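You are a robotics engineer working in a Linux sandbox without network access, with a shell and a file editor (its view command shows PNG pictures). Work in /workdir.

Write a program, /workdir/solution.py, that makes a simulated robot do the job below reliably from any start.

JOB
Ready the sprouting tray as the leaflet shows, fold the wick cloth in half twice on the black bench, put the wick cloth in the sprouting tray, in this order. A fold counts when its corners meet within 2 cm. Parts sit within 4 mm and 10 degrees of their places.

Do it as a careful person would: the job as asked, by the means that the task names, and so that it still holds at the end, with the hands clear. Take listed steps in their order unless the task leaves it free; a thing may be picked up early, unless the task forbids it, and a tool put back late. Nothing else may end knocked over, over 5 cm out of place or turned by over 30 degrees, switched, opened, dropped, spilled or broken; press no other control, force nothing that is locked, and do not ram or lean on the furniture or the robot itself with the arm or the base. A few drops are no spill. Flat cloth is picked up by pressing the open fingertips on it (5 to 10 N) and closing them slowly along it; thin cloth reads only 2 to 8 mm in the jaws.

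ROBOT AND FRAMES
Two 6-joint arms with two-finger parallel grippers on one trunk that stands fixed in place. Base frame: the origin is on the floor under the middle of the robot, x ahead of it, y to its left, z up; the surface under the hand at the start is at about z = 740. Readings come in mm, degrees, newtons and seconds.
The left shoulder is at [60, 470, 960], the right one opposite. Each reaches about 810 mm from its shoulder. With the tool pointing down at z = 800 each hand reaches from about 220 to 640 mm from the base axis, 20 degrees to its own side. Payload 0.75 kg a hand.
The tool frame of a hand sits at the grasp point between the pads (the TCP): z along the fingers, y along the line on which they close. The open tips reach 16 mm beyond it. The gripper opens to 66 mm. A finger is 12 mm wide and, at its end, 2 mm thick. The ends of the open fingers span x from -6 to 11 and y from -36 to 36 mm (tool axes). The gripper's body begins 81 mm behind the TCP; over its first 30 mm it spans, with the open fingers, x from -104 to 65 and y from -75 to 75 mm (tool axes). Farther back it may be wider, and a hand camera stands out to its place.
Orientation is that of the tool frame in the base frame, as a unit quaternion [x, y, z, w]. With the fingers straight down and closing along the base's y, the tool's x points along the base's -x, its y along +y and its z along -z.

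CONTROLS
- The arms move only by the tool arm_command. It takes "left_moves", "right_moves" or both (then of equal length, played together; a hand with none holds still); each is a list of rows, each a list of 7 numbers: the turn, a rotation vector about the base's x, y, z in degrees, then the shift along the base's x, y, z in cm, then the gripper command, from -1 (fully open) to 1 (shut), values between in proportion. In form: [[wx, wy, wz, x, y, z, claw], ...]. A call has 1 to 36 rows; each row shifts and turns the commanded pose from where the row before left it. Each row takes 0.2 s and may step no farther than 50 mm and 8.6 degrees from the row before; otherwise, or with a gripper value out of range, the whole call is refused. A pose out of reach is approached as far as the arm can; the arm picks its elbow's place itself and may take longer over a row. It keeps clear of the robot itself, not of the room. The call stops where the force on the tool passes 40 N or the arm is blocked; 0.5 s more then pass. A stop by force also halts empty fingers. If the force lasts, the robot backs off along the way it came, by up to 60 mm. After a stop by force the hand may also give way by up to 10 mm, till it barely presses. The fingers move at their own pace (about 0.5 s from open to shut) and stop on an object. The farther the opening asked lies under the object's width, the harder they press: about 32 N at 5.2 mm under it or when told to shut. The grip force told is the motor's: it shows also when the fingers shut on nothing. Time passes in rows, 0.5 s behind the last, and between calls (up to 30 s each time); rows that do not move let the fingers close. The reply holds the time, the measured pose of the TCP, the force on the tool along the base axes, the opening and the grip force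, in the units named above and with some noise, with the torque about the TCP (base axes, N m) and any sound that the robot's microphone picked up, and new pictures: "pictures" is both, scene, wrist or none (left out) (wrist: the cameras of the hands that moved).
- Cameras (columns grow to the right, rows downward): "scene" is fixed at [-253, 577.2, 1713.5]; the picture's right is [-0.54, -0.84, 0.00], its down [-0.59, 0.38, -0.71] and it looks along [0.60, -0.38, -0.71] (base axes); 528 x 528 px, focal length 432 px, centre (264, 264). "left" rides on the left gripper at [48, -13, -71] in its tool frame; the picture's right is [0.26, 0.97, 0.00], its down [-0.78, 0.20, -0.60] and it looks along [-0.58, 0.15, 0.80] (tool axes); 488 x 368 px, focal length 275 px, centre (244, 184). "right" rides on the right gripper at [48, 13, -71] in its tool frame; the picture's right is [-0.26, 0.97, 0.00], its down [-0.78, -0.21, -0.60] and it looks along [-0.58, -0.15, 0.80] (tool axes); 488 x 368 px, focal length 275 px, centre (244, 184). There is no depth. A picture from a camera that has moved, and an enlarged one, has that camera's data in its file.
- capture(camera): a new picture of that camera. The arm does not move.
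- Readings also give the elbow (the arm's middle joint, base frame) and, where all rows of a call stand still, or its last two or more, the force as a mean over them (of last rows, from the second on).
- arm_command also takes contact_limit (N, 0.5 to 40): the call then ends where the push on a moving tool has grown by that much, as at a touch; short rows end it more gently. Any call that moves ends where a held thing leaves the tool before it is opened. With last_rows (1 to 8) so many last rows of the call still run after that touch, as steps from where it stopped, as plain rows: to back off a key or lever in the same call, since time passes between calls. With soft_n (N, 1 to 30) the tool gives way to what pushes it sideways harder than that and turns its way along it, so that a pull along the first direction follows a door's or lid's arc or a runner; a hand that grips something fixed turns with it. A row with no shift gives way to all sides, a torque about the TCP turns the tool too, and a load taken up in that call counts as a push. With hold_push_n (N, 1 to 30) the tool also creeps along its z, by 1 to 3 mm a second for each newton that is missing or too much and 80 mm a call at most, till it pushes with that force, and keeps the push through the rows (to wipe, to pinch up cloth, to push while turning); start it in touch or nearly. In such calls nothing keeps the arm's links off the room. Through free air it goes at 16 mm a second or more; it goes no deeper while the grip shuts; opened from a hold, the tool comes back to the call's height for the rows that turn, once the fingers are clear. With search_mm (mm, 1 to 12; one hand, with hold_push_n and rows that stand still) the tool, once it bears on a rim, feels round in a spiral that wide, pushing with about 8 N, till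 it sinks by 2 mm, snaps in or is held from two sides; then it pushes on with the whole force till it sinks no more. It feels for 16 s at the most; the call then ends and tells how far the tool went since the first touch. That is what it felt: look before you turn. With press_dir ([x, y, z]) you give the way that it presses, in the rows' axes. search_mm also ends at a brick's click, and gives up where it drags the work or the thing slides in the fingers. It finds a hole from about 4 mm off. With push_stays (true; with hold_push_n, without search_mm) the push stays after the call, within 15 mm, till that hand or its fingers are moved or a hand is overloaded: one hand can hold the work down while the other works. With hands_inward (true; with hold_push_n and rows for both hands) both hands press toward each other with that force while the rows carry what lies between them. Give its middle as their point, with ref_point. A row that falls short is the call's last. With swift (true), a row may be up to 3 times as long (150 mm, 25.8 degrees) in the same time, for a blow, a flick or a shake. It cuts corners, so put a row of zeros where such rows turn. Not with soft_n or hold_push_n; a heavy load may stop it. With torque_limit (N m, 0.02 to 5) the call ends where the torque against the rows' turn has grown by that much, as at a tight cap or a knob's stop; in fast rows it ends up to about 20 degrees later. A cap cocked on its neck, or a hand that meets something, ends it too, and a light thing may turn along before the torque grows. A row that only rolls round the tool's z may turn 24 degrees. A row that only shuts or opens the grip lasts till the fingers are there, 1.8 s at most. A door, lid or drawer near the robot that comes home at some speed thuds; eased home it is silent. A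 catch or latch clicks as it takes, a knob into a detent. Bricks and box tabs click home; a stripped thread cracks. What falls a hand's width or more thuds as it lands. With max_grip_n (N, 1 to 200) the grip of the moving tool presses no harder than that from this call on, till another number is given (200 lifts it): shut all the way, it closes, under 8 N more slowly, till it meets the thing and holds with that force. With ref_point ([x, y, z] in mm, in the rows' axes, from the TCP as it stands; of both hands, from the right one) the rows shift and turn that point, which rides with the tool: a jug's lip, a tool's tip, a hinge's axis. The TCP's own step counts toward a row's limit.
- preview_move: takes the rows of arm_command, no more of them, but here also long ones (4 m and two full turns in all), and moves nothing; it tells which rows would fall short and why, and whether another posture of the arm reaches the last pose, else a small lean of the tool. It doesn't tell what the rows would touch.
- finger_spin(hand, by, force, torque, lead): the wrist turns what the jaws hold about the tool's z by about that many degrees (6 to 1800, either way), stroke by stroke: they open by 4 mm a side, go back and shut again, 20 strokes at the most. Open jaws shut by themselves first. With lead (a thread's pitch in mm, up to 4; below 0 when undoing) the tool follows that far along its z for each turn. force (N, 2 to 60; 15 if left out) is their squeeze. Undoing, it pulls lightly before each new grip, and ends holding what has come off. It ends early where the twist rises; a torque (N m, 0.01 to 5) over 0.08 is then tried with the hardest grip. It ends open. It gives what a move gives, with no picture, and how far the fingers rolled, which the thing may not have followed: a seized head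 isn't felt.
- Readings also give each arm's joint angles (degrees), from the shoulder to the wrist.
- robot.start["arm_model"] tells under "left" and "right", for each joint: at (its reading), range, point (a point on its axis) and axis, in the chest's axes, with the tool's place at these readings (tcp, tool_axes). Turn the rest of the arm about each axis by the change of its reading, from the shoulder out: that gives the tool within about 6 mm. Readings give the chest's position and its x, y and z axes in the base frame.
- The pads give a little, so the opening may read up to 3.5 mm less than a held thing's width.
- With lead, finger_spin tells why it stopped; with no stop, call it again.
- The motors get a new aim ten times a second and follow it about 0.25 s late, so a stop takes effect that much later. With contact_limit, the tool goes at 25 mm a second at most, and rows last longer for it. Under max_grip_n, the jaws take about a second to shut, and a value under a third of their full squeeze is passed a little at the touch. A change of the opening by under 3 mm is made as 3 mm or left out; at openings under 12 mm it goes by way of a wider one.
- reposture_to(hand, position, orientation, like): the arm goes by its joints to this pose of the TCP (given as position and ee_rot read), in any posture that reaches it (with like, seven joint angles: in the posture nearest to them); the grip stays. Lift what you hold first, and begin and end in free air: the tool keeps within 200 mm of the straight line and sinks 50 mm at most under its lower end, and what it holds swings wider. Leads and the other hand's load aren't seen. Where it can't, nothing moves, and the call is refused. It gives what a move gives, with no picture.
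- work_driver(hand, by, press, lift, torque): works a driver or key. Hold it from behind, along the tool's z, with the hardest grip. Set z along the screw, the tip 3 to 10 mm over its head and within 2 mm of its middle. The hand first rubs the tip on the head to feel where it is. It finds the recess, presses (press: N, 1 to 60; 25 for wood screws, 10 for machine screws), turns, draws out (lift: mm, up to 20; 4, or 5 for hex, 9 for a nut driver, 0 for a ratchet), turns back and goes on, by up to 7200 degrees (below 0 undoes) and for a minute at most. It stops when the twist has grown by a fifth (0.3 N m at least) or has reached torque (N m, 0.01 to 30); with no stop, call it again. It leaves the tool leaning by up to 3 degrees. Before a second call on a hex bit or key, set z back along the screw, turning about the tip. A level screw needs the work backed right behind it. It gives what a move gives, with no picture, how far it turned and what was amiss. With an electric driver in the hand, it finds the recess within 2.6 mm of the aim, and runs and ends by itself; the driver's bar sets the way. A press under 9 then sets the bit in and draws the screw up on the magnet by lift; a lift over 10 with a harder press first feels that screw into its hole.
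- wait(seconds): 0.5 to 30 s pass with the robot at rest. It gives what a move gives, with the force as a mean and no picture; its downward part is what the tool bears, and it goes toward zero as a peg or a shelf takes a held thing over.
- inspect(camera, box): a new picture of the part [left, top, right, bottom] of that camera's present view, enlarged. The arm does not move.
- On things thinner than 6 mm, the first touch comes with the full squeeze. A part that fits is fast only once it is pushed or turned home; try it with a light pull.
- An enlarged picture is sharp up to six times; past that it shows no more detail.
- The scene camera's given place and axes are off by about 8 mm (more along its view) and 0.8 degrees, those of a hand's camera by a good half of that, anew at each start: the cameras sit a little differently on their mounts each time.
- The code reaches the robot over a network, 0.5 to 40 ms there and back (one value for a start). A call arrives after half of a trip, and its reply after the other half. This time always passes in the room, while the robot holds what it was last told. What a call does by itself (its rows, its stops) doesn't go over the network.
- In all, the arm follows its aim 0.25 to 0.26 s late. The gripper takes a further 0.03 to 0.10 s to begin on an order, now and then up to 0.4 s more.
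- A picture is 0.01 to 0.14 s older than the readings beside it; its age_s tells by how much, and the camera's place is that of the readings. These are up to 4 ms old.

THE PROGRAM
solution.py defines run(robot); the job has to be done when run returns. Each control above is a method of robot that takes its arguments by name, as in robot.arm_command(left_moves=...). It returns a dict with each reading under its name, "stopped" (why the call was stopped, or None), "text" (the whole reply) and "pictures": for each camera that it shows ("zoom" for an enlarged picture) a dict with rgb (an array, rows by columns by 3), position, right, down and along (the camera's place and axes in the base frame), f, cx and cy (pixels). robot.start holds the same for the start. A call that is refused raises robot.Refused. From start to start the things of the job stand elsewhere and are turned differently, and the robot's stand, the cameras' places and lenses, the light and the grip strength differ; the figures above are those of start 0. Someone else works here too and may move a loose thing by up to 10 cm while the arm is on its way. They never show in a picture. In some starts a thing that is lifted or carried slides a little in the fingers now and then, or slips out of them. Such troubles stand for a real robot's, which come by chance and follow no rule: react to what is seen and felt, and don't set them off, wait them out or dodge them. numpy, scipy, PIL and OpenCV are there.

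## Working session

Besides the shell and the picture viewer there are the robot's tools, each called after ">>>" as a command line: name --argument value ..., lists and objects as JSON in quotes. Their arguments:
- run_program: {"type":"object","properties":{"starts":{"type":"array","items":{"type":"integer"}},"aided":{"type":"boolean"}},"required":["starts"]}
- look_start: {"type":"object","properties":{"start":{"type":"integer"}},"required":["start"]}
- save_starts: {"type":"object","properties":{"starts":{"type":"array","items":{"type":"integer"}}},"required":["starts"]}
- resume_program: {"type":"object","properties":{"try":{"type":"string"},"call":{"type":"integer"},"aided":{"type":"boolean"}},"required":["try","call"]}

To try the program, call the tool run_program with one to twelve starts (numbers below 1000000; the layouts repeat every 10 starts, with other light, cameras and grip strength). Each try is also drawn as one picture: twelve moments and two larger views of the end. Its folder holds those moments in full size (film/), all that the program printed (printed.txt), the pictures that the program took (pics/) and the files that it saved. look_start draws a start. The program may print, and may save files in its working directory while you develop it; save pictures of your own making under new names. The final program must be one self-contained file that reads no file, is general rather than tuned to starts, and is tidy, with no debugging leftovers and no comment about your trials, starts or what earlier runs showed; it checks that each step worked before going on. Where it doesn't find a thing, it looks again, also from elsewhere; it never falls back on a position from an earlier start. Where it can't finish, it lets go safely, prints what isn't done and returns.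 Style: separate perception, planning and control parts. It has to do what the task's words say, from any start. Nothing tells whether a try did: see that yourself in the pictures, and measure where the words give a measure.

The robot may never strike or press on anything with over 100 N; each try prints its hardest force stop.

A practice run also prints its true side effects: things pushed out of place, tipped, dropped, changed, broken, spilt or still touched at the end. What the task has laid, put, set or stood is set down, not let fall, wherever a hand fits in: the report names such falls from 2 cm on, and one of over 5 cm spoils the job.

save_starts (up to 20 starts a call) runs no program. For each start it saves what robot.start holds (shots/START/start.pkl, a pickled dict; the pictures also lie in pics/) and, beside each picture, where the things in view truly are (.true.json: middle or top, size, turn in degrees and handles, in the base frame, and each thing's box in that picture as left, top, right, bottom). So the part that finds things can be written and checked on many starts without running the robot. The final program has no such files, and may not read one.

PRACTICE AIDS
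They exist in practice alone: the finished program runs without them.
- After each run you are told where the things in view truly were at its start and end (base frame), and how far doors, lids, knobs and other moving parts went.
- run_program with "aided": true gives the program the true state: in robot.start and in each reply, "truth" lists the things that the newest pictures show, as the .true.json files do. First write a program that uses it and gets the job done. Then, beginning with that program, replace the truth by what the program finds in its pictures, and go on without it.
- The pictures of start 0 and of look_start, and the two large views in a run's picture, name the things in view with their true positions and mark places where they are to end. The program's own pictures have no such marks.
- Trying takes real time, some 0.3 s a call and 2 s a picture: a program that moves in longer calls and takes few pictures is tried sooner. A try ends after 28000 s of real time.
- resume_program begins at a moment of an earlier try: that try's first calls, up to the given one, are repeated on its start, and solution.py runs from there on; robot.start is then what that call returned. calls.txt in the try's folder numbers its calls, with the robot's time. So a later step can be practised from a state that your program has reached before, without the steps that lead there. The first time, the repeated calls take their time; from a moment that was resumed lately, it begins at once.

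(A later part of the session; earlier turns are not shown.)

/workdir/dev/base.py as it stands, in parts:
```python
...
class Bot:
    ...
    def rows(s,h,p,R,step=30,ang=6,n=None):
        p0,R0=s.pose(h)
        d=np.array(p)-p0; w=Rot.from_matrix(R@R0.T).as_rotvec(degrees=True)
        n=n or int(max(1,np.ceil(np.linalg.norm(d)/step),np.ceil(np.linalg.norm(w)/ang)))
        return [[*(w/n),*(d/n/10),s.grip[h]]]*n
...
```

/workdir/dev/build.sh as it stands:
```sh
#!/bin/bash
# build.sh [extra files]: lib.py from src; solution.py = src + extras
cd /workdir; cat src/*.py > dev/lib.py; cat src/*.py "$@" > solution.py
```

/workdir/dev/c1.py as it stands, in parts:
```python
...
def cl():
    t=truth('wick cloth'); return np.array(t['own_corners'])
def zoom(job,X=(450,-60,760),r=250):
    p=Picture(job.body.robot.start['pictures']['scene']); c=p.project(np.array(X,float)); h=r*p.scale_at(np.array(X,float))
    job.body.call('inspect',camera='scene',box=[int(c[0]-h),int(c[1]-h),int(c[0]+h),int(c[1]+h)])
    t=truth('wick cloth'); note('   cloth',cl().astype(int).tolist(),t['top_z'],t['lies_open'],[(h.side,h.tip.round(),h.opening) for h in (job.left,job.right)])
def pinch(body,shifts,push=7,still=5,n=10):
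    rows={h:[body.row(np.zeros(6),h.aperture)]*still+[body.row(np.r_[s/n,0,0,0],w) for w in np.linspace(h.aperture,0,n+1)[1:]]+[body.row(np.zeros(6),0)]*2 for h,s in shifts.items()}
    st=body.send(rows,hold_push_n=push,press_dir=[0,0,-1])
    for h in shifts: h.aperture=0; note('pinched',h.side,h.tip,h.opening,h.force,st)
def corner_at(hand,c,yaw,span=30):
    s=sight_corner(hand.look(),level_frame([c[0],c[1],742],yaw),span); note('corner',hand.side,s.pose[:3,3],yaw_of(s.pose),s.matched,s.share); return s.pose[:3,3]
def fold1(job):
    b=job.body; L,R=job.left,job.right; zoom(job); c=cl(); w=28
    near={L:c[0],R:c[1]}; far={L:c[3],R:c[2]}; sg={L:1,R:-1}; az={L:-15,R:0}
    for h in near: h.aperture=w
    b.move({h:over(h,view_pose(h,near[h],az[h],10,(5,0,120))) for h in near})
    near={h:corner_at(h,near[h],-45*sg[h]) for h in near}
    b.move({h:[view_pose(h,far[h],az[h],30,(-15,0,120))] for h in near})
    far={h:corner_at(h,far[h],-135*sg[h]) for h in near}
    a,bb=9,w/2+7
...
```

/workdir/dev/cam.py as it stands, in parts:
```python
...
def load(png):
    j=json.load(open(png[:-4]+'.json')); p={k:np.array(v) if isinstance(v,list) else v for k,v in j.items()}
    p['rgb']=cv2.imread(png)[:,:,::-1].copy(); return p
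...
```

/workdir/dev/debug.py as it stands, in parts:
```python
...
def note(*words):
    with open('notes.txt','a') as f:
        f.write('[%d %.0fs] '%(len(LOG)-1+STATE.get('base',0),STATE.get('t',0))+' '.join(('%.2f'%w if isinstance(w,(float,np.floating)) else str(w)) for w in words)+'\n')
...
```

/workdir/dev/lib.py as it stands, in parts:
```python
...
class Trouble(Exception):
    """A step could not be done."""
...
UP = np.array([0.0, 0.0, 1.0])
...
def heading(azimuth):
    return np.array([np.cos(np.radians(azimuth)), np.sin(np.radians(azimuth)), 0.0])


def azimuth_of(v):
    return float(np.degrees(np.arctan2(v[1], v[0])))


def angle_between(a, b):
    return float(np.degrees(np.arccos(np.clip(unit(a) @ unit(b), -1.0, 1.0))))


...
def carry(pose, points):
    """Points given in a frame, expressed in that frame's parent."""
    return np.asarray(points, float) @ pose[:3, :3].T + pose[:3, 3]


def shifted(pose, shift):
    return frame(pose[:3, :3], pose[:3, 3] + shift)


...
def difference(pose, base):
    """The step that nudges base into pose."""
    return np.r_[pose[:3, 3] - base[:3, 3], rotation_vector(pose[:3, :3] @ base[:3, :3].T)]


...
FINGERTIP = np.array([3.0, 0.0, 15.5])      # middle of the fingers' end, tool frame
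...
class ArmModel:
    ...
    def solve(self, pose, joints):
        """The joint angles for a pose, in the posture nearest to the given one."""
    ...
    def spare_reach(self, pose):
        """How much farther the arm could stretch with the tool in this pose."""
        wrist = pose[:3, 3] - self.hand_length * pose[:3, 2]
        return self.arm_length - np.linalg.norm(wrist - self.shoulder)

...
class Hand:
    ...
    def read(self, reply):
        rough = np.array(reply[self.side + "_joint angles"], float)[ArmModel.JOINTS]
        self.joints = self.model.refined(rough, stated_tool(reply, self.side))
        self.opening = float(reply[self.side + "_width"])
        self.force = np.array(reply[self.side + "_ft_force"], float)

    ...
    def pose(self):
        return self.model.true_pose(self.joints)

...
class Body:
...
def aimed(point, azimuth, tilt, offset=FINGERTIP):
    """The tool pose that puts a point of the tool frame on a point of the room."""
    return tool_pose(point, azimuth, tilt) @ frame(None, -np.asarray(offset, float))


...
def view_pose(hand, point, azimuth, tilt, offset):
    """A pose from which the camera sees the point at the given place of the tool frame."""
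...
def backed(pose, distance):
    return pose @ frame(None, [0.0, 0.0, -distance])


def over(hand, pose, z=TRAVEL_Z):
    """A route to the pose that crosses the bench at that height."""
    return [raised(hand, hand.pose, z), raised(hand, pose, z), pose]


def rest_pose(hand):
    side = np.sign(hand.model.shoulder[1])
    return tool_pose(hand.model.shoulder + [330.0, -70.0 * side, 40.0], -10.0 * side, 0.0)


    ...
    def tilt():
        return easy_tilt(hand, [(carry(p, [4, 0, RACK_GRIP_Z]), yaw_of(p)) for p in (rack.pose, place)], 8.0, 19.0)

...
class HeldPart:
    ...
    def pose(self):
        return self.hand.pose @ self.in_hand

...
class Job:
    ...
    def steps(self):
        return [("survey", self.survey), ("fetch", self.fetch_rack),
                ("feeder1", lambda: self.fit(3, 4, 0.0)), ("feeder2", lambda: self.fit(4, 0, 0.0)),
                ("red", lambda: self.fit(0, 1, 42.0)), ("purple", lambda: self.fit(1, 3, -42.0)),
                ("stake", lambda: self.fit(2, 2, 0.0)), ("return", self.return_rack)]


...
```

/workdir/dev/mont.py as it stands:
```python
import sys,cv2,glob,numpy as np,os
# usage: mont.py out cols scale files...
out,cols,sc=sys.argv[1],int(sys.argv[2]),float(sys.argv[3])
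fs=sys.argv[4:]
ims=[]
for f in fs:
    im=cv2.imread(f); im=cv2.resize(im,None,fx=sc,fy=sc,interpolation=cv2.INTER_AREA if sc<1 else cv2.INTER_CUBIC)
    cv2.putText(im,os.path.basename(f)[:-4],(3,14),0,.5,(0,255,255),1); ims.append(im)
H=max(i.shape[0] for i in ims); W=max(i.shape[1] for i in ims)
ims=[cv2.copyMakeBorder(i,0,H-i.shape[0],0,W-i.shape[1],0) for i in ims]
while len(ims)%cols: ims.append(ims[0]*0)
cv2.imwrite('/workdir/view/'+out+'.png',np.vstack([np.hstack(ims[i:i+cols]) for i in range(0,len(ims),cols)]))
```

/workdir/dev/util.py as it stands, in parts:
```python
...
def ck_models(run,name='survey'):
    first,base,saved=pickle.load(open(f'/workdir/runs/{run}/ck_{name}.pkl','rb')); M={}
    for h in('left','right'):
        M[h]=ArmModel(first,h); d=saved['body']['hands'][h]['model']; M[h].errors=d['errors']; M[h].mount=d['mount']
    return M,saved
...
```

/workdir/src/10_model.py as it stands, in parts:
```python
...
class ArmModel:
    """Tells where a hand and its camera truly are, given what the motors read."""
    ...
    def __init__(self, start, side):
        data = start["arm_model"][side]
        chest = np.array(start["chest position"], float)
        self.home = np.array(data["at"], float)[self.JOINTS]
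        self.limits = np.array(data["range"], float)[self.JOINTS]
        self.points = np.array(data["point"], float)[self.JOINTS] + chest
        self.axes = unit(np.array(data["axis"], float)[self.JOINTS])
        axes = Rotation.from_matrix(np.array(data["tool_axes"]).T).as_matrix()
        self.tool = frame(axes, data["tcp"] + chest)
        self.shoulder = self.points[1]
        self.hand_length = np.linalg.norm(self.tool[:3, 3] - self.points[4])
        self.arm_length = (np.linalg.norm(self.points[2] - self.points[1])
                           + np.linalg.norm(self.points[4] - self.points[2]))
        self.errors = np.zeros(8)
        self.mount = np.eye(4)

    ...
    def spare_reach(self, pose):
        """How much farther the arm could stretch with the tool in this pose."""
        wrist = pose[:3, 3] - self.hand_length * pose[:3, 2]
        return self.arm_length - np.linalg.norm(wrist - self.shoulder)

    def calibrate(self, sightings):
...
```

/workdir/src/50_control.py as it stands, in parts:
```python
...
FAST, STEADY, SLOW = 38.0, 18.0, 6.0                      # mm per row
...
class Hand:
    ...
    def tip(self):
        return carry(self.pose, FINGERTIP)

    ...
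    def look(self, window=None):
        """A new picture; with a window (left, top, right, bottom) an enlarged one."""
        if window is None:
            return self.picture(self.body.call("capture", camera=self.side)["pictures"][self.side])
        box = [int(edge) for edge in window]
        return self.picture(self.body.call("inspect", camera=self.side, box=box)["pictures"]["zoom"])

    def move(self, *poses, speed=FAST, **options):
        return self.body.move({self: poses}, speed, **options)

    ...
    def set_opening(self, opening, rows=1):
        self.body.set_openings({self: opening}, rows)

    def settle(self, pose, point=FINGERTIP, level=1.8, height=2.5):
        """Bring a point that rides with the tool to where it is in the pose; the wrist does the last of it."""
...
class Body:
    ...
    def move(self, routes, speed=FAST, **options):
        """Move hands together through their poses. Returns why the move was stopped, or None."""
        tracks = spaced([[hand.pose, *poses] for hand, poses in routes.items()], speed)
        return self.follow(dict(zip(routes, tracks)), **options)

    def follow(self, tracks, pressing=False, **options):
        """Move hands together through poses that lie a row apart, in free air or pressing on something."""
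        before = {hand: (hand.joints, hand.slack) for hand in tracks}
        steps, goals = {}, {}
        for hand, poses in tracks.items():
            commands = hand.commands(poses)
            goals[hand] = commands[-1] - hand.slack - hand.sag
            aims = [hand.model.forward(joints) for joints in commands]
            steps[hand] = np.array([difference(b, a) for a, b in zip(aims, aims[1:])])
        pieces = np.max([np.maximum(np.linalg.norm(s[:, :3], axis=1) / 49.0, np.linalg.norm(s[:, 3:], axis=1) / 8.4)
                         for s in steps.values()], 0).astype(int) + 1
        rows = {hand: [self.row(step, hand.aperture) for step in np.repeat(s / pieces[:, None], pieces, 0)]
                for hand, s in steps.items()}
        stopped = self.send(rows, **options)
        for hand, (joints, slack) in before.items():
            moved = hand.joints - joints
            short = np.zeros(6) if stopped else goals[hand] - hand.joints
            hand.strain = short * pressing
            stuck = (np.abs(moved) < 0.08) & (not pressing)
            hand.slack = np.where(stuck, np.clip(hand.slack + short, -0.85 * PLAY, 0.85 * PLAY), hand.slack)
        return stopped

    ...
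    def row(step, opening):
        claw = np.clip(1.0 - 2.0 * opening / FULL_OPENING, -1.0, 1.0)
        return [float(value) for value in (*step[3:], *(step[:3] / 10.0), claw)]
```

```bash
cd /workdir; cut -c1-190 runs/016_start3/notes.txt; cat runs/016_start3/printed.txt
```

```text
[169 0s] == pinches
[170 0s]    cloth [[322, 93, 741], [333, -206, 741], [637, -202, 741], [626, 100, 741]] 743.00 1.00 [('left', array([537., 255., 865.]), 65.6), ('right', array([ 387., -398.,  999.]), 38.8)]
[172 240s] --- w 66 roll 0 [array([ 0. ,  1.9,  1.9,  0. , -0.1,  0.2]), array([ 0.7, -0.6,  2.1, -0. , -0.2,  0.1])]
[173 244s]    text: left hand out of reach, approached as far as the arm can: row 14 (row 14: joint 2 at its end (1 is at the shoulder); short by 3.0 mm and 0.0 degrees)
[173 244s] pinched left [608.7  33.3 744. ] 3.60 [-4.   4.6  9.8] None
[173 244s] pinched right [ 614.8 -129.7  744.1] 6.40 [2.4 0.5 9. ] None
[173 244s]       [array([ 12.3, -19.6,   1.8,  -0.9,  -1.5,   1.2]), array([ 7.5, 25.1,  2. ,  0.8, -1.1, -0.3])]
[177 246s]    cloth [[337, 96, 741], [353, -207, 741], [630, -195, 744], [627, 99, 741]] 757.00 0.99 [('left', array([597.,  47., 744.]), 65.6), ('right', array([ 604., -142.,  744.]), 65.6)
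[179 248s] --- w 66 roll 2 [array([ 5.2,  3.8,  3.1,  0.2, -0.6,  0.1]), array([ 5. , -0.8,  3.2,  0.5, -0.5, -0.3])]
[180 252s]    text: left hand out of reach, approached as far as the arm can: row 11 (row 11: joint 2 at its end (1 is at the shoulder); short by 0.0 mm and 0.0 degrees)
[180 252s] pinched left [607.2  34.  744.2] 24.00 [ 4.  -3.3  8.1] None
[180 252s] pinched right [ 613.5 -131.1  744. ] 26.00 [-7.6 -6.6 11.8] None
[180 252s]       [array([  9.8, -17.9,   1.9,  -0.8,  -1.8,   0.2]), array([13. , 16.7,  1.8,  1.1, -1.8, -0.6])]
[184 254s]    cloth [[345, 100, 741], [370, -203, 741], [656, -163, 741], [639, 80, 741]] 762.00 0.94 [('left', array([600.,  53., 745.]), 66.0), ('right', array([ 605., -145.,  744.]), 65.6
[186 257s] --- w 66 roll -2 [array([ 3.1,  2.4,  3. , -0.2, -0.1,  0. ]), array([ 3. , -3.5,  2.1,  0.1,  0.1, -0.6])]
[187 258s]    text: left hand out of reach, approached as far as the arm can: row 4 (row 4: joint 2 at its end (1 is at the shoulder); short by 0.0 mm and 0.0 degrees)
[187 258s] pinched left [612.8  32.2 744.9] 66.00 [ 4.5 -2.8  7. ] None
[187 258s] pinched right [ 629.6 -118.3  743.8] 66.00 [-15.3 -10.1  12.7] None
[187 258s]       [array([ 3.7, -0.6,  2.8, -0.7, -0.7, -0.5]), array([ 3.5, -2.3,  1.8, -0.1, -0.4, -0.4])]
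[190 259s]    stop: stopped in row 2 (right hand): the force on the tool passed its limit at 40 N (the readings are from after the
[191 259s]    cloth [[353, 93, 741], [393, -208, 741], [672, -149, 741], [641, 39, 741]] 764.00 0.88 [('left', array([613.,  33., 745.]), 36.0), ('right', array([ 630., -117.,  744.]), 44.8)
[192 260s]    text: left hand out of reach, approached as far as the arm can: row 3 (row 3: joint 2 at its end (1 is at the shoulder); short by 11.0 mm and 2.0 degrees)
[193 262s]    text: left hand out of reach, approached as far as the arm can: row 2 (row 2: joint 2 at its end (1 is at the shoulder); short by 5.0 mm and 1.0 degrees)
[193 262s] --- w 66 roll 4 [array([ 4.5, 33.5, 30.7, -5.7,  0.1, -0.3]), array([ -3.2, -17. ,  16.5,   2.7,   0.1,  -0.8])]
[194 263s]    text: left hand out of reach, approached as far as the arm can: row 3 (row 3: joint 2 at its end (1 is at the shoulder); short by 0.0 mm and 0.0 degrees)
[194 263s] pinched left [615.5  24.  766.4] 66.00 [ 0.8 -1.4  1.5] None
[194 263s] pinched right [ 638.6 -117.4  748.3] 65.60 [-7.8 -6.5  3.2] None
[194 263s]       [array([ 4.4, 33.5, 24.2, -5.6, -0.3, -0.7]), array([ -3.4, -16. ,   6.4,   2.7,   0.1,  -0.5])]
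[198 265s]    cloth [[347, 104, 741], [394, -195, 741], [682, -138, 741], [646, 96, 741]] 759.00 0.96 [('left', array([609.,  47., 745.]), 65.6), ('right', array([ 637., -131.,  744.]), 66.0
[199 267s]    text: right hand out of reach, approached as far as the arm can: row 5 (row 5: joint 2 at its end (1 is at the shoulder); short by 10.0 mm and 1.0 degrees)
[200 268s]    text: right hand out of reach, approached as far as the arm can: row 1 (row 1: joint 2 at its end (1 is at the shoulder); short by 7.0 mm and 1.0 degrees)
[200 268s] --- w 66 roll -4 [array([ 4.4, 10. , 13.8, -0.2,  0.4,  1.4]), array([ -3.8, -29.4,   3.6,  -1.7,   0.6,  -1.2])]
[201 269s]    text: right hand out of reach, approached as far as the arm can: row 3 (row 3: joint 2 at its end (1 is at the shoulder); short by 0.0 mm and 0.0 degrees)
[201 269s] pinched left [620.4  59.3 746.5] 65.60 [-9.1  8.   4.4] None
[201 269s] pinched right [ 647.7 -121.1  743.8] 66.00 [4.1 3.8 8.7] None
[201 269s]       [array([ 4.4, 10.1,  4.5,  0. ,  0.2,  1. ]), array([ -4.2, -29.5,   1.8,  -1.9,   0.3,  -1.1])]
[205 271s]    cloth [[348, 104, 741], [392, -196, 741], [686, -151, 741], [647, 106, 741]] 755.00 1.00 [('left', array([619.,  73., 747.]), 65.6), ('right', array([ 638., -125.,  745.]), 65.
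[206 272s]    text: right hand out of reach, approached as far as the arm can: row 3 (row 3: joint 2 at its end (1 is at the shoulder); short by 4.0 mm and 1.0 degrees)
[207 274s]    text: right hand out of reach, approached as far as the arm can: row 3 (row 3: joint 2 at its end (1 is at the shoulder); short by 5.0 mm and 0.0 degrees)
[207 274s] --- w 44 roll 0 [array([ 3.5, 15.2,  2.3,  0.4,  0.8,  1.5]), array([ -1. , -27.1,   3.7,  -0.2,   1.1,  -1.9])]
[208 275s]    text: right hand out of reach, approached as far as the arm can: row 3 (row 3: joint 2 at its end (1 is at the shoulder); short by 0.0 mm and 0.0 degrees)
[208 275s] pinched left [622.2  82.8 743.8] 43.60 [-7.7  6.7  7.7] None
[208 275s] pinched right [ 657.8 -140.4  743.7] 44.00 [10.4  7.5  4.9] None
[208 275s]       [array([ 5.2, 12.6,  1.9,  0.2,  0.2,  1.3]), array([  1.8, -25.3,   1.6,   0.3,  -0.1,  -1.5])]
[212 277s]    cloth [[349, 98, 741], [400, -200, 741], [685, -157, 741], [645, 115, 741]] 754.00 0.99 [('left', array([617.,  89., 744.]), 43.6), ('right', array([ 655., -146.,  743.]), 44.4
[213 278s]    text: right hand out of reach, approached as far as the arm can: row 3 (row 3: joint 2 at its end (1 is at the shoulder); short by 5.0 mm and 1.0 degrees)
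[214 279s]    text: right hand out of reach, approached as far as the arm can: row 3 (row 3: joint 2 at its end (1 is at the shoulder); short by 7.0 mm and 0.0 degrees)
[214 279s] --- w 44 roll 2 [array([ 1.4, 10.3,  2.9, -0. ,  1. ,  0.8]), array([ -2. , -22.3,   2.6,   0.1,   0.8,  -1.1])]
[215 281s]    text: right hand out of reach, approached as far as the arm can: row 3 (row 3: joint 2 at its end (1 is at the shoulder); short by 0.0 mm and 0.0 degrees)
[215 281s] pinched left [619.1  86.  744.3] 43.60 [-8.8  7.5  9. ] None
[215 281s] pinched right [ 655.1 -142.1  744.4] 44.00 [8.9 5.7 6.3] None
[215 281s]       [array([ 4.1,  7.2,  2.3, -0.9,  0. ,  0.5]), array([  0. , -21.2,   2.4,   0.4,  -0.2,  -0.9])]
[219 283s]    cloth [[353, 104, 741], [400, -195, 741], [678, -163, 741], [644, 133, 748]] 755.00 0.98 [('left', array([617.,  93., 744.]), 43.6), ('right', array([ 650., -148.,  744.]), 44.
[221 285s] --- w 44 roll -2 [array([ 2.3,  2.4,  2.7,  0.5, -0.3, -0. ]), array([ 4. , -4.2,  1.4, -0.3, -0.5,  0. ])]
[222 288s]    text: right hand out of reach, approached as far as the arm can: row 9 (row 9: joint 2 at its end (1 is at the shoulder); short by 2.0 mm and 0.0 degrees)
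[222 288s] pinched left [623.7  90.8 744.6] 25.60 [-7.   8.6 10.3] None
[222 288s] pinched right [ 655.2 -126.8  743.2] 26.40 [-6.6 -6.1  8.7] None
[222 288s]       [array([ 9.3, -6.1,  2.4, -0.5, -1.7,  0. ]), array([ 6.8,  0.2,  1.1,  0.1, -1.4, -0. ])]
[226 290s]    cloth [[357, 110, 741], [402, -190, 741], [686, -152, 741], [649, 123, 741]] 756.00 0.98 [('left', array([615.,  93., 745.]), 43.2), ('right', array([ 648., -120.,  744.]), 42.
[228 293s]    text: right hand out of reach, approached as far as the arm can: row 2 (row 2: joint 2 at its end (1 is at the shoulder); short by 7.0 mm and 0.0 degrees)
[228 293s] --- w 44 roll 4 [array([ 1.6, 14.9,  3.9,  0.6,  1.1,  1.5]), array([ -7.4, -28.7,   3.2,   0.4,   1. ,  -1.6])]
[229 294s]    text: right hand out of reach, approached as far as the arm can: row 3 (row 3: joint 2 at its end (1 is at the shoulder); short by 0.0 mm and 0.0 degrees)
[229 294s] pinched left [622.3 100.2 745.2] 43.20 [-8.   6.6  9.4] None
[229 294s] pinched right [ 650.6 -142.3  744.8] 43.20 [7.7 4.2 6.3] None
[229 294s]       [array([ 3.4, 12.9,  3.3,  0.3,  0.6,  1.4]), array([ -5.3, -26.4,   2.8,   1.1,   0.2,  -1.2])]
[233 296s]    cloth [[363, 107, 741], [402, -194, 741], [689, -163, 741], [663, 118, 741]] 753.00 0.98 [('left', array([619., 107., 745.]), 44.8), ('right', array([ 647., -151.,  745.]), 44.
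[235 300s] --- w 44 roll -4 [array([ 2.2, -0.5,  2.6, -0.1, -0.5, -0.3]), array([ 2.2, -1.7,  2.3, -0. , -0.7,  0.3])]
[236 302s]    text: right hand out of reach, approached as far as the arm can: row 3 (row 3: joint 2 at its end (1 is at the shoulder); short by 0.0 mm and 0.0 degrees)
[236 302s] pinched left [636.5  80.2 744.4] 45.60 [-15.2  11.1  12.3] None
[236 302s] pinched right [ 661.6 -128.5  744. ] 44.80 [3.5 1.4 8.6] None
[236 302s]       [array([ 3.4, -1.7,  2.3, -0.2, -0.8, -0.4]), array([ 2.3, -1.6,  1.9,  0. , -1.2,  0.4])]
[240 304s]    cloth [[366, 108, 741], [408, -193, 741], [690, -155, 741], [665, 95, 741]] 759.00 0.96 [('left', array([633.,  84., 745.]), 44.0), ('right', array([ 657., -123.,  745.]), 43.6
[240 304s] == done pinches 
```

```bash
cd /workdir/dev && cat > /tmp/t.py <<'E'
from util import *
M,saved=ck_models('014_start3','return')
print(M['left'].limits.T, M['left'].errors, M['right'].errors)
for h,p in (('left',(617,60,742)),('left',(590,60,742)),('right',(625,-165,742)),('right',(405,85,742))):
  m=M[h]; b=azimuth_of(np.array(p)-m.shoulder)
  for az in ((b,b/2,0) if p[0]>500 else (b,75,90)):
    out=[]
    for t in (25,30,35,40,45):
        P=aimed(p,az,t); q0=m.home.copy(); q0[0]=b
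        q=m.solve(P,q0); q2=m.solve(shifted(P,-UP*20),q); out.append('%3.0f|%4.1f,%4.1f'%(m.spare_reach(P),q[1],q2[1]))
    print(h,p,round(az),'  '.join(out),q)
E
PYTHONPATH=. python3 /tmp/t.py; cd ..; python3 dev/mont.py a 4 0.7 $(ls runs/016_start3/pics/*.png | sed -n '3,10p')
```

```text
Traceback (most recent call last):
  File "/tmp/t.py", line 1, in <module>
    from util import *
  File "/workdir/dev/util.py", line 1, in <module>
    import pickle,time,sys; from lib import *
                            ^^^^^^^^^^^^^^^^^
  File "/workdir/dev/lib.py", line 9, in <module>
    import cv2
ModuleNotFoundError: No module named 'cv2'
```

View /workdir/view/a.png

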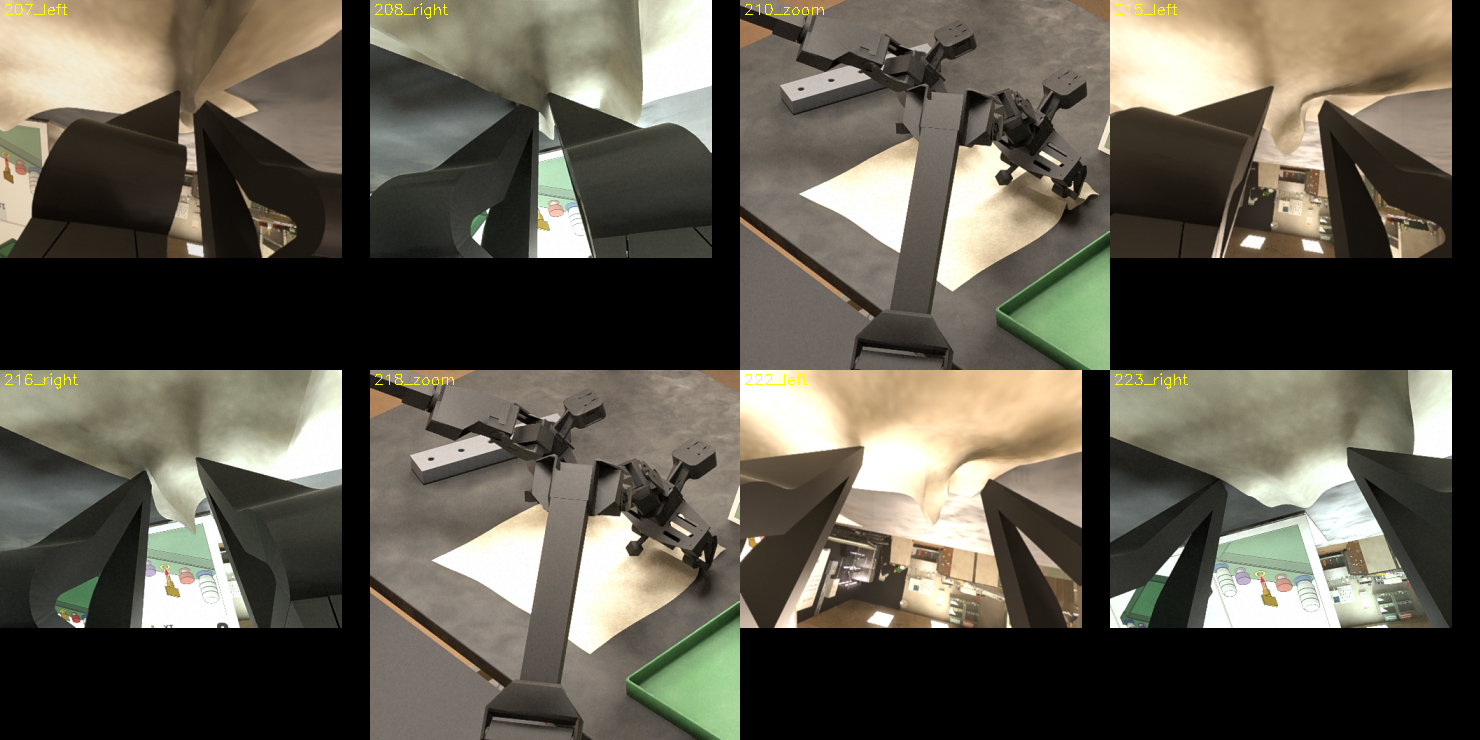

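```bash
cd /workdir/dev && cp /tmp/t.py t.py && python3 t.py
```

```text
[[-175. -104.    2. -175. -105. -175.]
 [ 175.   70.  178.  175.  126.  175.]] [-0.01 -0.25  0.21 -0.77 -0.36  1.47  0.34 -0.16] [-0.01 -0.23  0.44  1.08 -1.2   3.6   0.08 -0.08]
left (617, 60, 742) -36   2|76.2,79.5   18|67.7,70.1   34|63.7,66.2   48|61.3,63.9   61|59.9,62.6 [36.35 59.9  62.89 -0.   12.26 -0.04]
left (617, 60, 742) -18  -3|83.1,85.1   12|70.2,72.8   27|65.9,68.4   40|63.3,65.9   51|61.9,64.5 [ 41.22  61.88  58.64 -44.7   23.16  59.01]
left (617, 60, 742) 0 -17|85.3,87.1   -5|83.2,85.1    6|74.6,77.7   16|70.7,73.5   25|68.8,71.6 [ 45.2   68.78  44.06 -47.53  42.83  74.15]
left (590, 60, 742) -38  24|65.0,67.4   40|61.1,63.5   55|58.5,61.0   69|56.8,59.4   82|55.9,58.6 [37.72 55.91 71.52 -0.02  7.62 -0.03]
left (590, 60, 742) -19  18|67.0,69.3   33|62.9,65.3   47|60.3,62.7   60|58.6,61.2   72|57.7,60.4 [ 42.96  57.73  67.55 -54.59  20.74  70.29]
left (590, 60, 742) 0   3|75.4,78.5   15|69.2,71.7   25|66.2,68.8   35|64.5,67.1   43|63.7,66.4 [ 47.17  63.68  54.8  -52.82  40.57  82.36]
right (625, -165, 742) 28  52|57.4,59.8   68|54.9,57.3   83|53.1,55.6   97|52.0,54.6  110|51.5,54.3 [28.36 51.49 81.26 -0.31  2.29  0.28]
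right (625, -165, 742) 14  49|58.2,60.5   64|55.6,58.0   79|53.9,56.4   92|52.8,55.5  104|52.4,55.1 [ 32.6   52.38  79.3  -69.61  13.78  82.28]
right (625, -165, 742) 0  40|60.4,62.7   53|58.0,60.4   66|56.4,58.9   77|55.4,58.0   87|55.1,57.8 [ 36.32  55.07  73.36 -64.39  27.65  89.02]
right (405, 85, 742) 58  40|60.2,62.5   57|57.2,59.6   72|55.2,57.7   86|53.9,56.5   98|53.2,55.9 [58.13 53.21 77.44 -0.14  4.39  0.1 ]
right (405, 85, 742) 75  36|61.4,63.7   51|58.4,60.8   66|56.4,58.9   79|55.1,57.7   90|54.5,57.2 [ 53.25  54.53  74.54  62.58  17.14 -77.3 ]
right (405, 85, 742) 90  25|64.5,66.9   38|61.6,64.0   50|59.7,62.2   61|58.5,61.1   70|58.0,60.7 [ 49.57  58.04  66.89  59.28  32.2  -86.05]
```

```bash
cd /workdir && python3 - <<'E'
import re
s=open('src/10_model.py').read()
s=s.replace('''        self.arm_length = (np.linalg.norm(self.points[2] - self.points[1])
                           + np.linalg.norm(self.points[4] - self.points[2]))
''','''        upper = self.points[2] - self.shoulder
        self.upper_length = np.linalg.norm(upper)
        self.fore_length = np.linalg.norm(self.points[4] - self.points[2])
        self.least_rise = np.radians(90.0 - angle_between(upper, UP) - (self.limits[1, 1] - self.home[1]))
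''')
s=s.replace('''        wrist = pose[:3, 3] - self.hand_length * pose[:3, 2]
        return self.arm_length - np.linalg.norm(wrist - self.shoulder)
''','''        wrist = pose[:3, 3] - self.hand_length * pose[:3, 2] - self.shoulder
        out = np.hypot(*wrist[:2])
        rise = max(np.arctan2(wrist[2], out), self.least_rise)
        return self.fore_length - np.hypot(out - self.upper_length * np.cos(rise),
                                           wrist[2] - self.upper_length * np.sin(rise))
''')
open('src/10_model.py','w').write(s)
E
dev/build.sh; cd dev; python3 t.py | head -8; python3 - <<'E'
from util import *
for s in range(10):
    st=pickle.load(open(f'../shots/{s}/start.pkl','rb'))
    print([ (round(np.degrees(m.least_rise),1), round(m.home[1],1), m.shoulder.round(), m.upper_length.round(), m.fore_length.round()) for m in (ArmModel(st,'left'),ArmModel(st,'right'))])
E
```

```text
[[-175. -104.    2. -175. -105. -175.]
 [ 175.   70.  178.  175.  126.  175.]] [-0.01 -0.25  0.21 -0.77 -0.36  1.47  0.34 -0.16] [-0.01 -0.23  0.44  1.08 -1.2   3.6   0.08 -0.08]
left (617, 60, 742) -36  -9|76.2,79.5    6|67.7,70.1   18|63.7,66.2   29|61.3,63.9   37|59.9,62.6 [36.35 59.9  62.89 -0.   12.26 -0.04]
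left (617, 60, 742) -18 -14|83.1,85.1   -0|70.2,72.8   11|65.9,68.4   21|63.3,65.9   28|61.9,64.5 [ 41.22  61.88  58.64 -44.7   23.16  59.01]
left (617, 60, 742) 0 -28|85.3,87.1  -17|83.2,85.1   -9|74.6,77.7   -2|70.7,73.5    3|68.8,71.6 [ 45.2   68.78  44.06 -47.53  42.83  74.15]
left (590, 60, 742) -38  12|65.0,67.4   26|61.1,63.5   38|58.5,61.0   49|56.8,59.4   56|55.9,58.6 [37.72 55.91 71.52 -0.02  7.62 -0.03]
left (590, 60, 742) -19   7|67.0,69.3   20|62.9,65.3   31|60.3,62.7   40|58.6,61.2   47|57.7,60.4 [ 42.96  57.73  67.55 -54.59  20.74  70.29]
left (590, 60, 742) 0  -8|75.4,78.5    2|69.2,71.7   10|66.2,68.8   16|64.5,67.1   21|63.7,66.4 [ 47.17  63.68  54.8  -52.82  40.57  82.36]
[(np.float64(8.8), np.float64(1.8), array([ 60., 470., 960.]), np.float64(306.0), np.float64(300.0)), (np.float64(8.8), np.float64(5.5), array([  60., -470.,  960.]), np.float64(306.0), np.float64(300.0))]
[(np.float64(8.8), np.float64(1.9), array([ 60., 470., 960.]), np.float64(306.0), np.float64(300.0)), (np.float64(8.8), np.float64(12.4), array([  60., -470.,  960.]), np.float64(306.0), np.float64(300.0))]
[(np.float64(8.8), np.float64(33.6), array([ 60., 470., 960.]), np.float64(306.0), np.float64(300.0)), (np.float64(8.8), np.float64(14.6), array([  60., -470.,  960.]), np.float64(306.0), np.float64(300.0))]
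[(np.float64(8.8), np.float64(1.8), array([ 60., 470., 960.]), np.float64(306.0), np.float64(300.0)), (np.float64(8.8), np.float64(5.8), array([  60., -470.,  960.]), np.float64(306.0), np.float64(300.0))]
[(np.float64(8.8), np.float64(1.7), array([ 60., 470., 960.]), np.float64(306.0), np.float64(300.0)), (np.float64(8.8), np.float64(4.0), array([  60., -470.,  960.]), np.float64(306.0), np.float64(300.0))]
[(np.float64(8.8), np.float64(27.6), array([ 60., 470., 960.]), np.float64(306.0), np.float64(300.0)), (np.float64(8.8), np.float64(-6.3), array([  60., -470.,  960.]), np.float64(306.0), np.float64(300.0))]
[(np.float64(8.8), np.float64(2.2), array([ 60., 470., 960.]), np.float64(306.0), np.float64(300.0)), (np.float64(8.8), np.float64(9.1), array([  60., -470.,  960.]), np.float64(306.0), np.float64(300.0))]
[(np.float64(8.8), np.float64(2.5), array([ 60., 470., 960.]), np.float64(306.0), np.float64(300.0)), (np.float64(8.8), np.float64(11.1), array([  60., -470.,  960.]), np.float64(306.0), np.float64(300.0))]
[(np.float64(8.8), np.float64(1.8), array([ 60., 470., 960.]), np.float64(306.0), np.float64(300.0)), (np.float64(8.8), np.float64(13.9), array([  60., -470.,  960.]), np.float64(306.0), np.float64(300.0))]
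[(np.float64(8.8), np.float64(3.9), array([ 60., 470., 960.]), np.float64(306.0), np.float64(300.0)), (np.float64(8.8), np.float64(-2.0), array([  60., -470.,  960.]), np.float64(306.0), np.float64(300.0))]
```

```bash
cd /workdir && python3 - <<'E'
s=open('src/50_control.py').read()
s=s.replace('''    def follow(self, tracks, pressing=False, **options):
        """Move hands together through poses that lie a row apart, in free air or pressing on something."""
''','''    def follow(self, tracks, pressing=False, opening=None, **options):
        """Move hands together through poses that lie a row apart, in free air or pressing on something.

        If an opening is given, the fingers go to it on the way.
        """
''')
s=s.replace('''        rows = {hand: [self.row(step, hand.aperture) for step in np.repeat(s / pieces[:, None], pieces, 0)]
                for hand, s in steps.items()}
''','''        rows = {}
        for hand, some in steps.items():
            widths = np.linspace(hand.aperture, hand.aperture if opening is None else opening, pieces.sum() + 1)
            rows[hand] = list(map(self.row, np.repeat(some / pieces[:, None], pieces, 0), widths[1:]))
            hand.aperture = widths[-1]
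''')
open('src/50_control.py','w').write(s)
s=open('dev/c1.py').read()
s=s[:s.index('def pinch(')]+s[s.index('def corner_at'):s.index('def fold1')]
s+='''
def pinch(body,G,shifts,push=8,n=10):
    body.move({h:[G[h]] for h in G},speed=SLOW)
    for h in G: note('down',difference(h.pose,G[h]),h.force)
    for i in range(3):
        z={h:h.tip[2] for h in G}
        for h in G: h.load=-push
        body.follow({h:[h.pose]*2 for h in G},pressing=True)
        for h in G: note('pressed',difference(h.pose,G[h]),h.force)
        if all(z[h]-h.tip[2]<3 for h in G): break
    body.follow({h:[shifted(h.pose,shifts[h]*t) for t in np.arange(1,n+1)/n] for h in G},pressing=True,opening=0)
    for h in G: note('pinched',h.side,difference(h.pose,G[h]),h.opening,h.force); h.load=0
def fold1(job):
    b=job.body; L,R=job.left,job.right; zoom(job); c=cl(); w=W1
    near={L:c[0],R:c[1]}; far={L:c[3],R:c[2]}; sg={L:1,R:-1}; az={L:-20,R:0}; tilt={L:40,R:33}
    for h in near: h.aperture=w
    b.move({h:over(h,view_pose(h,near[h],az[h],10,(5,0,120))) for h in near})
    near={h:corner_at(h,near[h],-45*sg[h]) for h in near}
    a,bb=11,10
    def grip(h):
        inward=-sg[h]*heading(az[h]+90)
        return aimed(far[h]+[-a+3,-sg[h]*bb,2.5]+inward*w/2,az[h],tilt[h])
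    far={h:np.r_[far[h][:2],742] for h in far}
    b.move({h:[shifted(grip(h),UP*50-heading(0)*25)] for h in near})
    for h in near: far[h]=corner_at(h,far[h],-135*sg[h],20)
    G={h:grip(h) for h in near}
    b.move({h:[shifted(G[h],UP*12)] for h in near},speed=SLOW)
    for h in near: note('settle',h.settle(shifted(G[h],UP*10),level=2.5,height=4),difference(h.pose,G[h]))
    S={h:-sg[h]*heading(az[h]+90)*w/2 for h in near}
    pinch(b,G,S)
    for h in near: h.look()
    zoom(job)
    if min(h.opening for h in near)<.8: raise Trouble('missed')
    A={h:h.tip for h in near}; B={h:near[h]+(carry(G[h],FINGERTIP)+S[h]-far[h])*[-1,1,0] for h in near}
    def at(h,t):
        p=A[h]+(B[h]-A[h])*t; p[2]=742+np.interp(t,[0,.08,.4,.55,.85,1],[0,35,125,130,70,25]); return aimed(p,az[h]*(1-t),tilt[h]+(40-tilt[h])*t)
    for ts in ([.08,.4,.55],[.85]):
        b.move({h:[at(h,t) for t in ts] for h in near},speed=STEADY); zoom(job)
    b.move({h:[at(h,1)] for h in near},speed=SLOW); zoom(job)
    for h in near: corner_at(h,near[h],-45*sg[h])
    b.move({h:[shifted(at(h,1),-UP*12)] for h in near},speed=SLOW)
    b.follow({h:[shifted(h.pose,heading(90)*sg[h]*w/2*t) for t in np.arange(1,7)/6] for h in near},opening=w); zoom(job)
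    for h in near: h.look()
    b.move({h:[backed(h.pose,40),shifted(backed(h.pose,40),UP*60)] for h in near},speed=STEADY)
    for h in near: h.look()
    b.move({h:[rest_pose(h)] for h in near}); zoom(job)
def fold2(job):
    b=job.body; h=job.right; zoom(job); c=cl(); w=W2; h.aperture=w
    lc=np.r_[min(c[0][0],c[3][0]),min(c[0][1],c[3][1]),744]; rc=np.r_[(c[1]+c[2])[:2]/2,744]
    G=aimed(lc+[58,-12,2.5],80,38)
    h.move(*over(h,shifted(G,UP*50-heading(90)*25))); h.look()
    h.move(shifted(G,UP*12),speed=SLOW); h.settle(shifted(G,UP*10),level=2.5,height=4)
    pinch(b,{h:G},{h:np.zeros(3)}); h.look(); zoom(job)
    if h.opening<.8: raise Trouble('missed')
    A=h.tip; B=rc+[58,12,0]
    def at(t):
        p=A+(B-A)*t; p[2]=744+np.interp(t,[0,.08,.4,.55,.85,1],[0,35,125,130,70,25]); return aimed(p,80+10*t,38)
    for ts in ([.08],[.4,.55],[.85]):
        h.move(*[at(t) for t in ts],speed=STEADY); zoom(job); h.look()
    h.move(at(1),speed=SLOW); zoom(job); h.look()
    h.move(shifted(at(1),-UP*10),speed=SLOW)
    h.set_opening(w,6); h.look()
    h.move(backed(h.pose,40),shifted(backed(h.pose,40),UP*60),speed=STEADY); h.look()
    h.move(rest_pose(h)); zoom(job)
'''
open('dev/c1.py','w').write(s)
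E
cat > dev/cfg.py <<'E'
RESUME=('014_start3','return')
PLAN=['fold1','fold2']; W1=52; W2=60
E
dev/build.sh dev/debug.py dev/c1.py dev/cfg.py
```

```text
(no output)
```

>>> resume_program --try "014_start3" --call 169 --aided true

```text
start 3: the program ran to its end; ended at 304 s after 61 calls; force stops 0; side effects: none; picture: runs/017_start3/film.png
truly, at the start (base frame, mm): sprouting tray middle [488.0, -394.0, 753.0], turned -87.0 degrees; drip feeder middle [664.0, 218.0, 789.0], turned -105.0 degrees; dial thermometer middle [479.0, 269.0, 769.0], turned -105.0 degrees; name stake middle [571.0, 244.0, 774.0], turned -105.0 degrees; moisture meter middle [525.0, 256.0, 769.0], turned -105.0 degrees; drip feeder middle [618.0, 231.0, 789.0], turned -105.0 degrees; wick cloth middle [486.0, -56.0, 740.0], its own corners [[325.0, 97.0, 741.0], [333.0, -206.0, 741.0], [637.0, -203.0, 741.0], [629.0, 99.0, 741.0]], 100% lying open; black bench top [615.0, -95.0, 740.0], turned -90.0 degrees; sprouting tray top [466.0, -395.0, 744.0], turned -87.0 degrees
truly, at the end (base frame, mm): sprouting tray middle [486.0, -394.0, 753.0], turned -87.0 degrees; drip feeder middle [591.0, -296.0, 789.0], turned -86.0 degrees; dial thermometer middle [593.0, -342.0, 769.0], turned -86.0 degrees; name stake middle [596.0, -388.0, 774.0], turned -87.0 degrees; moisture meter middle [598.0, -434.0, 769.0], turned -88.0 degrees; drip feeder middle [601.0, -479.0, 789.0], turned -87.0 degrees; wick cloth middle [396.0, -156.0, 751.0], its own corners [[402.0, -47.0, 745.0], [346.0, -197.0, 741.0], [342.0, -175.0, 753.0], [351.0, -173.0, 768.0]], 22% lying open; black bench top [615.0, -95.0, 740.0], turned -90.0 degrees; sprouting tray top [465.0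, -395.0, 744.0], turned -87.0 degrees; socket block middle [570.0, 246.0, 753.0], turned -105.0 degrees
```

```bash
cd /workdir; cut -c1-200 runs/017_start3/notes.txt; cat runs/017_start3/printed.txt;  ls runs/017_start3/pics/*.png | xargs -n1 basename | tr '\n' ' '
```

```text
[169 0s] == fold1
[170 0s]    cloth [[322, 93, 741], [333, -206, 741], [637, -202, 741], [626, 100, 741]] 743.00 1.00 [('left', array([537., 255., 865.]), 65.6), ('right', array([ 387., -398.,  999.]), 38.8)]
[172 238s] corner left [325.2  91.5 742. ] -34.88 23 0.57
[173 238s] corner right [ 334.  -204.8  742. ] 47.58 30 0.75
[175 241s] corner left [627.1 104.3 742. ] -125.79 32 0.80
[176 241s] corner right [ 635.4 -198.4  742. ] 136.49 40 1.00
[177 244s] settle True [-0.2  0.2 12.   0.1  0.  -0.2]
[177 244s] settle True [-0.8 -0.1  7.6  0.1  0.1  0.2]
[178 245s] down [ 0.9  0.2  0.1  0.2 -0.1 -0.1] [-7.3  6.7  5.5]
[178 245s] down [ 1.9 -1.1  1.2 -0.2 -0.3 -0.2] [-6.1 -4.5  3. ]
[179 246s] pressed [ 0.3  0.8 -0.2 -0.4  0.1  0.3] [ 1.3 -2.5 10.6]
[179 246s] pressed [ 1.  -0.4 -0.2  0.5  0.2 -0.7] [-4.1 -3.  11.6]
[180 249s] pinched left [ -3.7 -12.8  -0.3  -0.6   0.7   2.3] 1.60 [-4.6  8.3 13.3]
[180 249s] pinched right [ 3.4 14.7 -0.4  1.7  1.2 -2.7] 2.40 [-5.6 -8.  13.7]
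[183 249s]    cloth [[337, 105, 741], [348, -198, 741], [640, -150, 740], [603, 68, 741]] 763.00 0.94 [('left', array([606.,  57., 744.]), 1.6), ('right', array([ 630., -148.,  744.]), 2.4)]
[185 253s]    cloth [[330, 104, 741], [346, -199, 741], [485, -148, 873], [469, 55, 852]] 883.00 0.52 [('left', array([469.,  41., 874.]), 1.6), ('right', array([ 475., -144.,  876.]), 2.0)]
[187 255s]    cloth [[330, 104, 741], [346, -199, 741], [395, -146, 812], [387, 52, 794]] 825.00 0.42 [('left', array([389.,  38., 816.]), 1.6), ('right', array([ 385., -144.,  814.]), 2.0)]
[189 258s]    cloth [[330, 104, 741], [346, -199, 741], [353, -148, 766], [346, 49, 771]] 781.00 0.42 [('left', array([351.,  35., 768.]), 1.6), ('right', array([ 343., -146.,  768.]), 2.0)]
[190 258s] corner left [333.4 101.9 742. ] -34.91 26 0.65
[191 258s] corner right [ 346.4 -196.6  742. ] 48.36 33 0.82
[194 262s]    cloth [[330, 104, 741], [346, -199, 741], [341, -173, 754], [345, 68, 755]] 778.00 0.43 [('left', array([351.,  58., 753.]), 51.6), ('right', array([ 340., -166.,  759.]), 52.0)]
[201 268s]    cloth [[330, 104, 741], [346, -199, 741], [341, -173, 754], [342, 69, 758]] 779.00 0.43 [('left', array([388., 396., 989.]), 51.6), ('right', array([ 388., -399.,  982.]), 52.0)]
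[201 268s] == done fold1 
[201 268s] == fold2
[202 268s]    cloth [[330, 104, 741], [346, -199, 741], [341, -173, 754], [342, 69, 758]] 779.00 0.43 [('left', array([388., 396., 989.]), 51.6), ('right', array([ 388., -399.,  982.]), 52.0)]
[207 276s] down [ 0.2 -0.8  0.1 -0.1  0.  -0.1] [1.2 0.3 3. ]
[208 277s] pressed [-0.1 -1.3 -0.2 -0.4 -0.3  0.4] [ 1.3  1.4 12.2]
[209 285s] pinched right [-8.2  1.1 -0.4 -1.  -1.1  2.5] 5.20 [-1.8 -1.  14. ]
[211 285s]    cloth [[340, 96, 741], [349, -196, 741], [341, -167, 760], [362, 70, 742]] 783.00 0.36 [('left', array([389., 396., 989.]), 51.6), ('right', array([380.,  58., 746.]), 5.2)]
[213 286s]    cloth [[334, 94, 741], [350, -196, 741], [341, -168, 759], [362, 51, 768]] 802.00 0.39 [('left', array([390., 396., 989.]), 51.6), ('right', array([381.,  41., 776.]), 2.0)]
[216 289s]    cloth [[413, -9, 744], [346, -196, 741], [344, -171, 753], [372, -58, 877]] 899.00 0.24 [('left', array([390., 396., 990.]), 51.6), ('right', array([392., -67., 881.]), 2.0)]
[219 291s]    cloth [[413, -30, 741], [346, -196, 741], [341, -168, 758], [375, -132, 811]] 833.00 0.22 [('left', array([390., 396., 990.]), 51.6), ('right', array([ 397., -139.,  815.]), 2.0)]
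[222 294s]    cloth [[403, -49, 759], [346, -197, 741], [343, -176, 752], [377, -171, 771]] 789.00 0.22 [('left', array([390., 396., 990.]), 51.6), ('right', array([ 400., -176.,  770.]), 2.0)]
[230 304s]    cloth [[402, -47, 745], [346, -197, 741], [342, -175, 753], [351, -173, 768]] 788.00 0.22 [('left', array([390., 396., 990.]), 51.6), ('right', array([ 389., -400.,  985.]), 60.0)]
[230 304s] == done fold2 
202_left.png 203_zoom.png 205_left.png 206_right.png 208_left.png 209_right.png 215_left.png 216_right.png 217_zoom.png 219_zoom.png 221_zoom.png 223_zoom.png 224_left.png 225_right.png 229_zoom.png 230_left.png 231_right.png 233_left.png 234_right.png 236_zoom.png 237_zoom.png 239_right.png 246_right.png 247_zoom.png 249_zoom.png 250_right.png 252_zoom.png 253_right.png 256_zoom.png 257_right.png 259_zoom.png 260_right.png 263_right.png 265_right.png 267_zoom.png 
```

```bash
cd /workdir && python3 dev/mont.py a 4 0.75 runs/017_start3/pics/{215_left,216_right,224_left,225_right,230_left,231_right,233_left,234_right,239_right,246_right,250_right,253_right}.png;  python3 dev/mont.py b 3 0.9 runs/017_start3/pics/{219,236,267}_zoom.png
```

```text
(no output)
```

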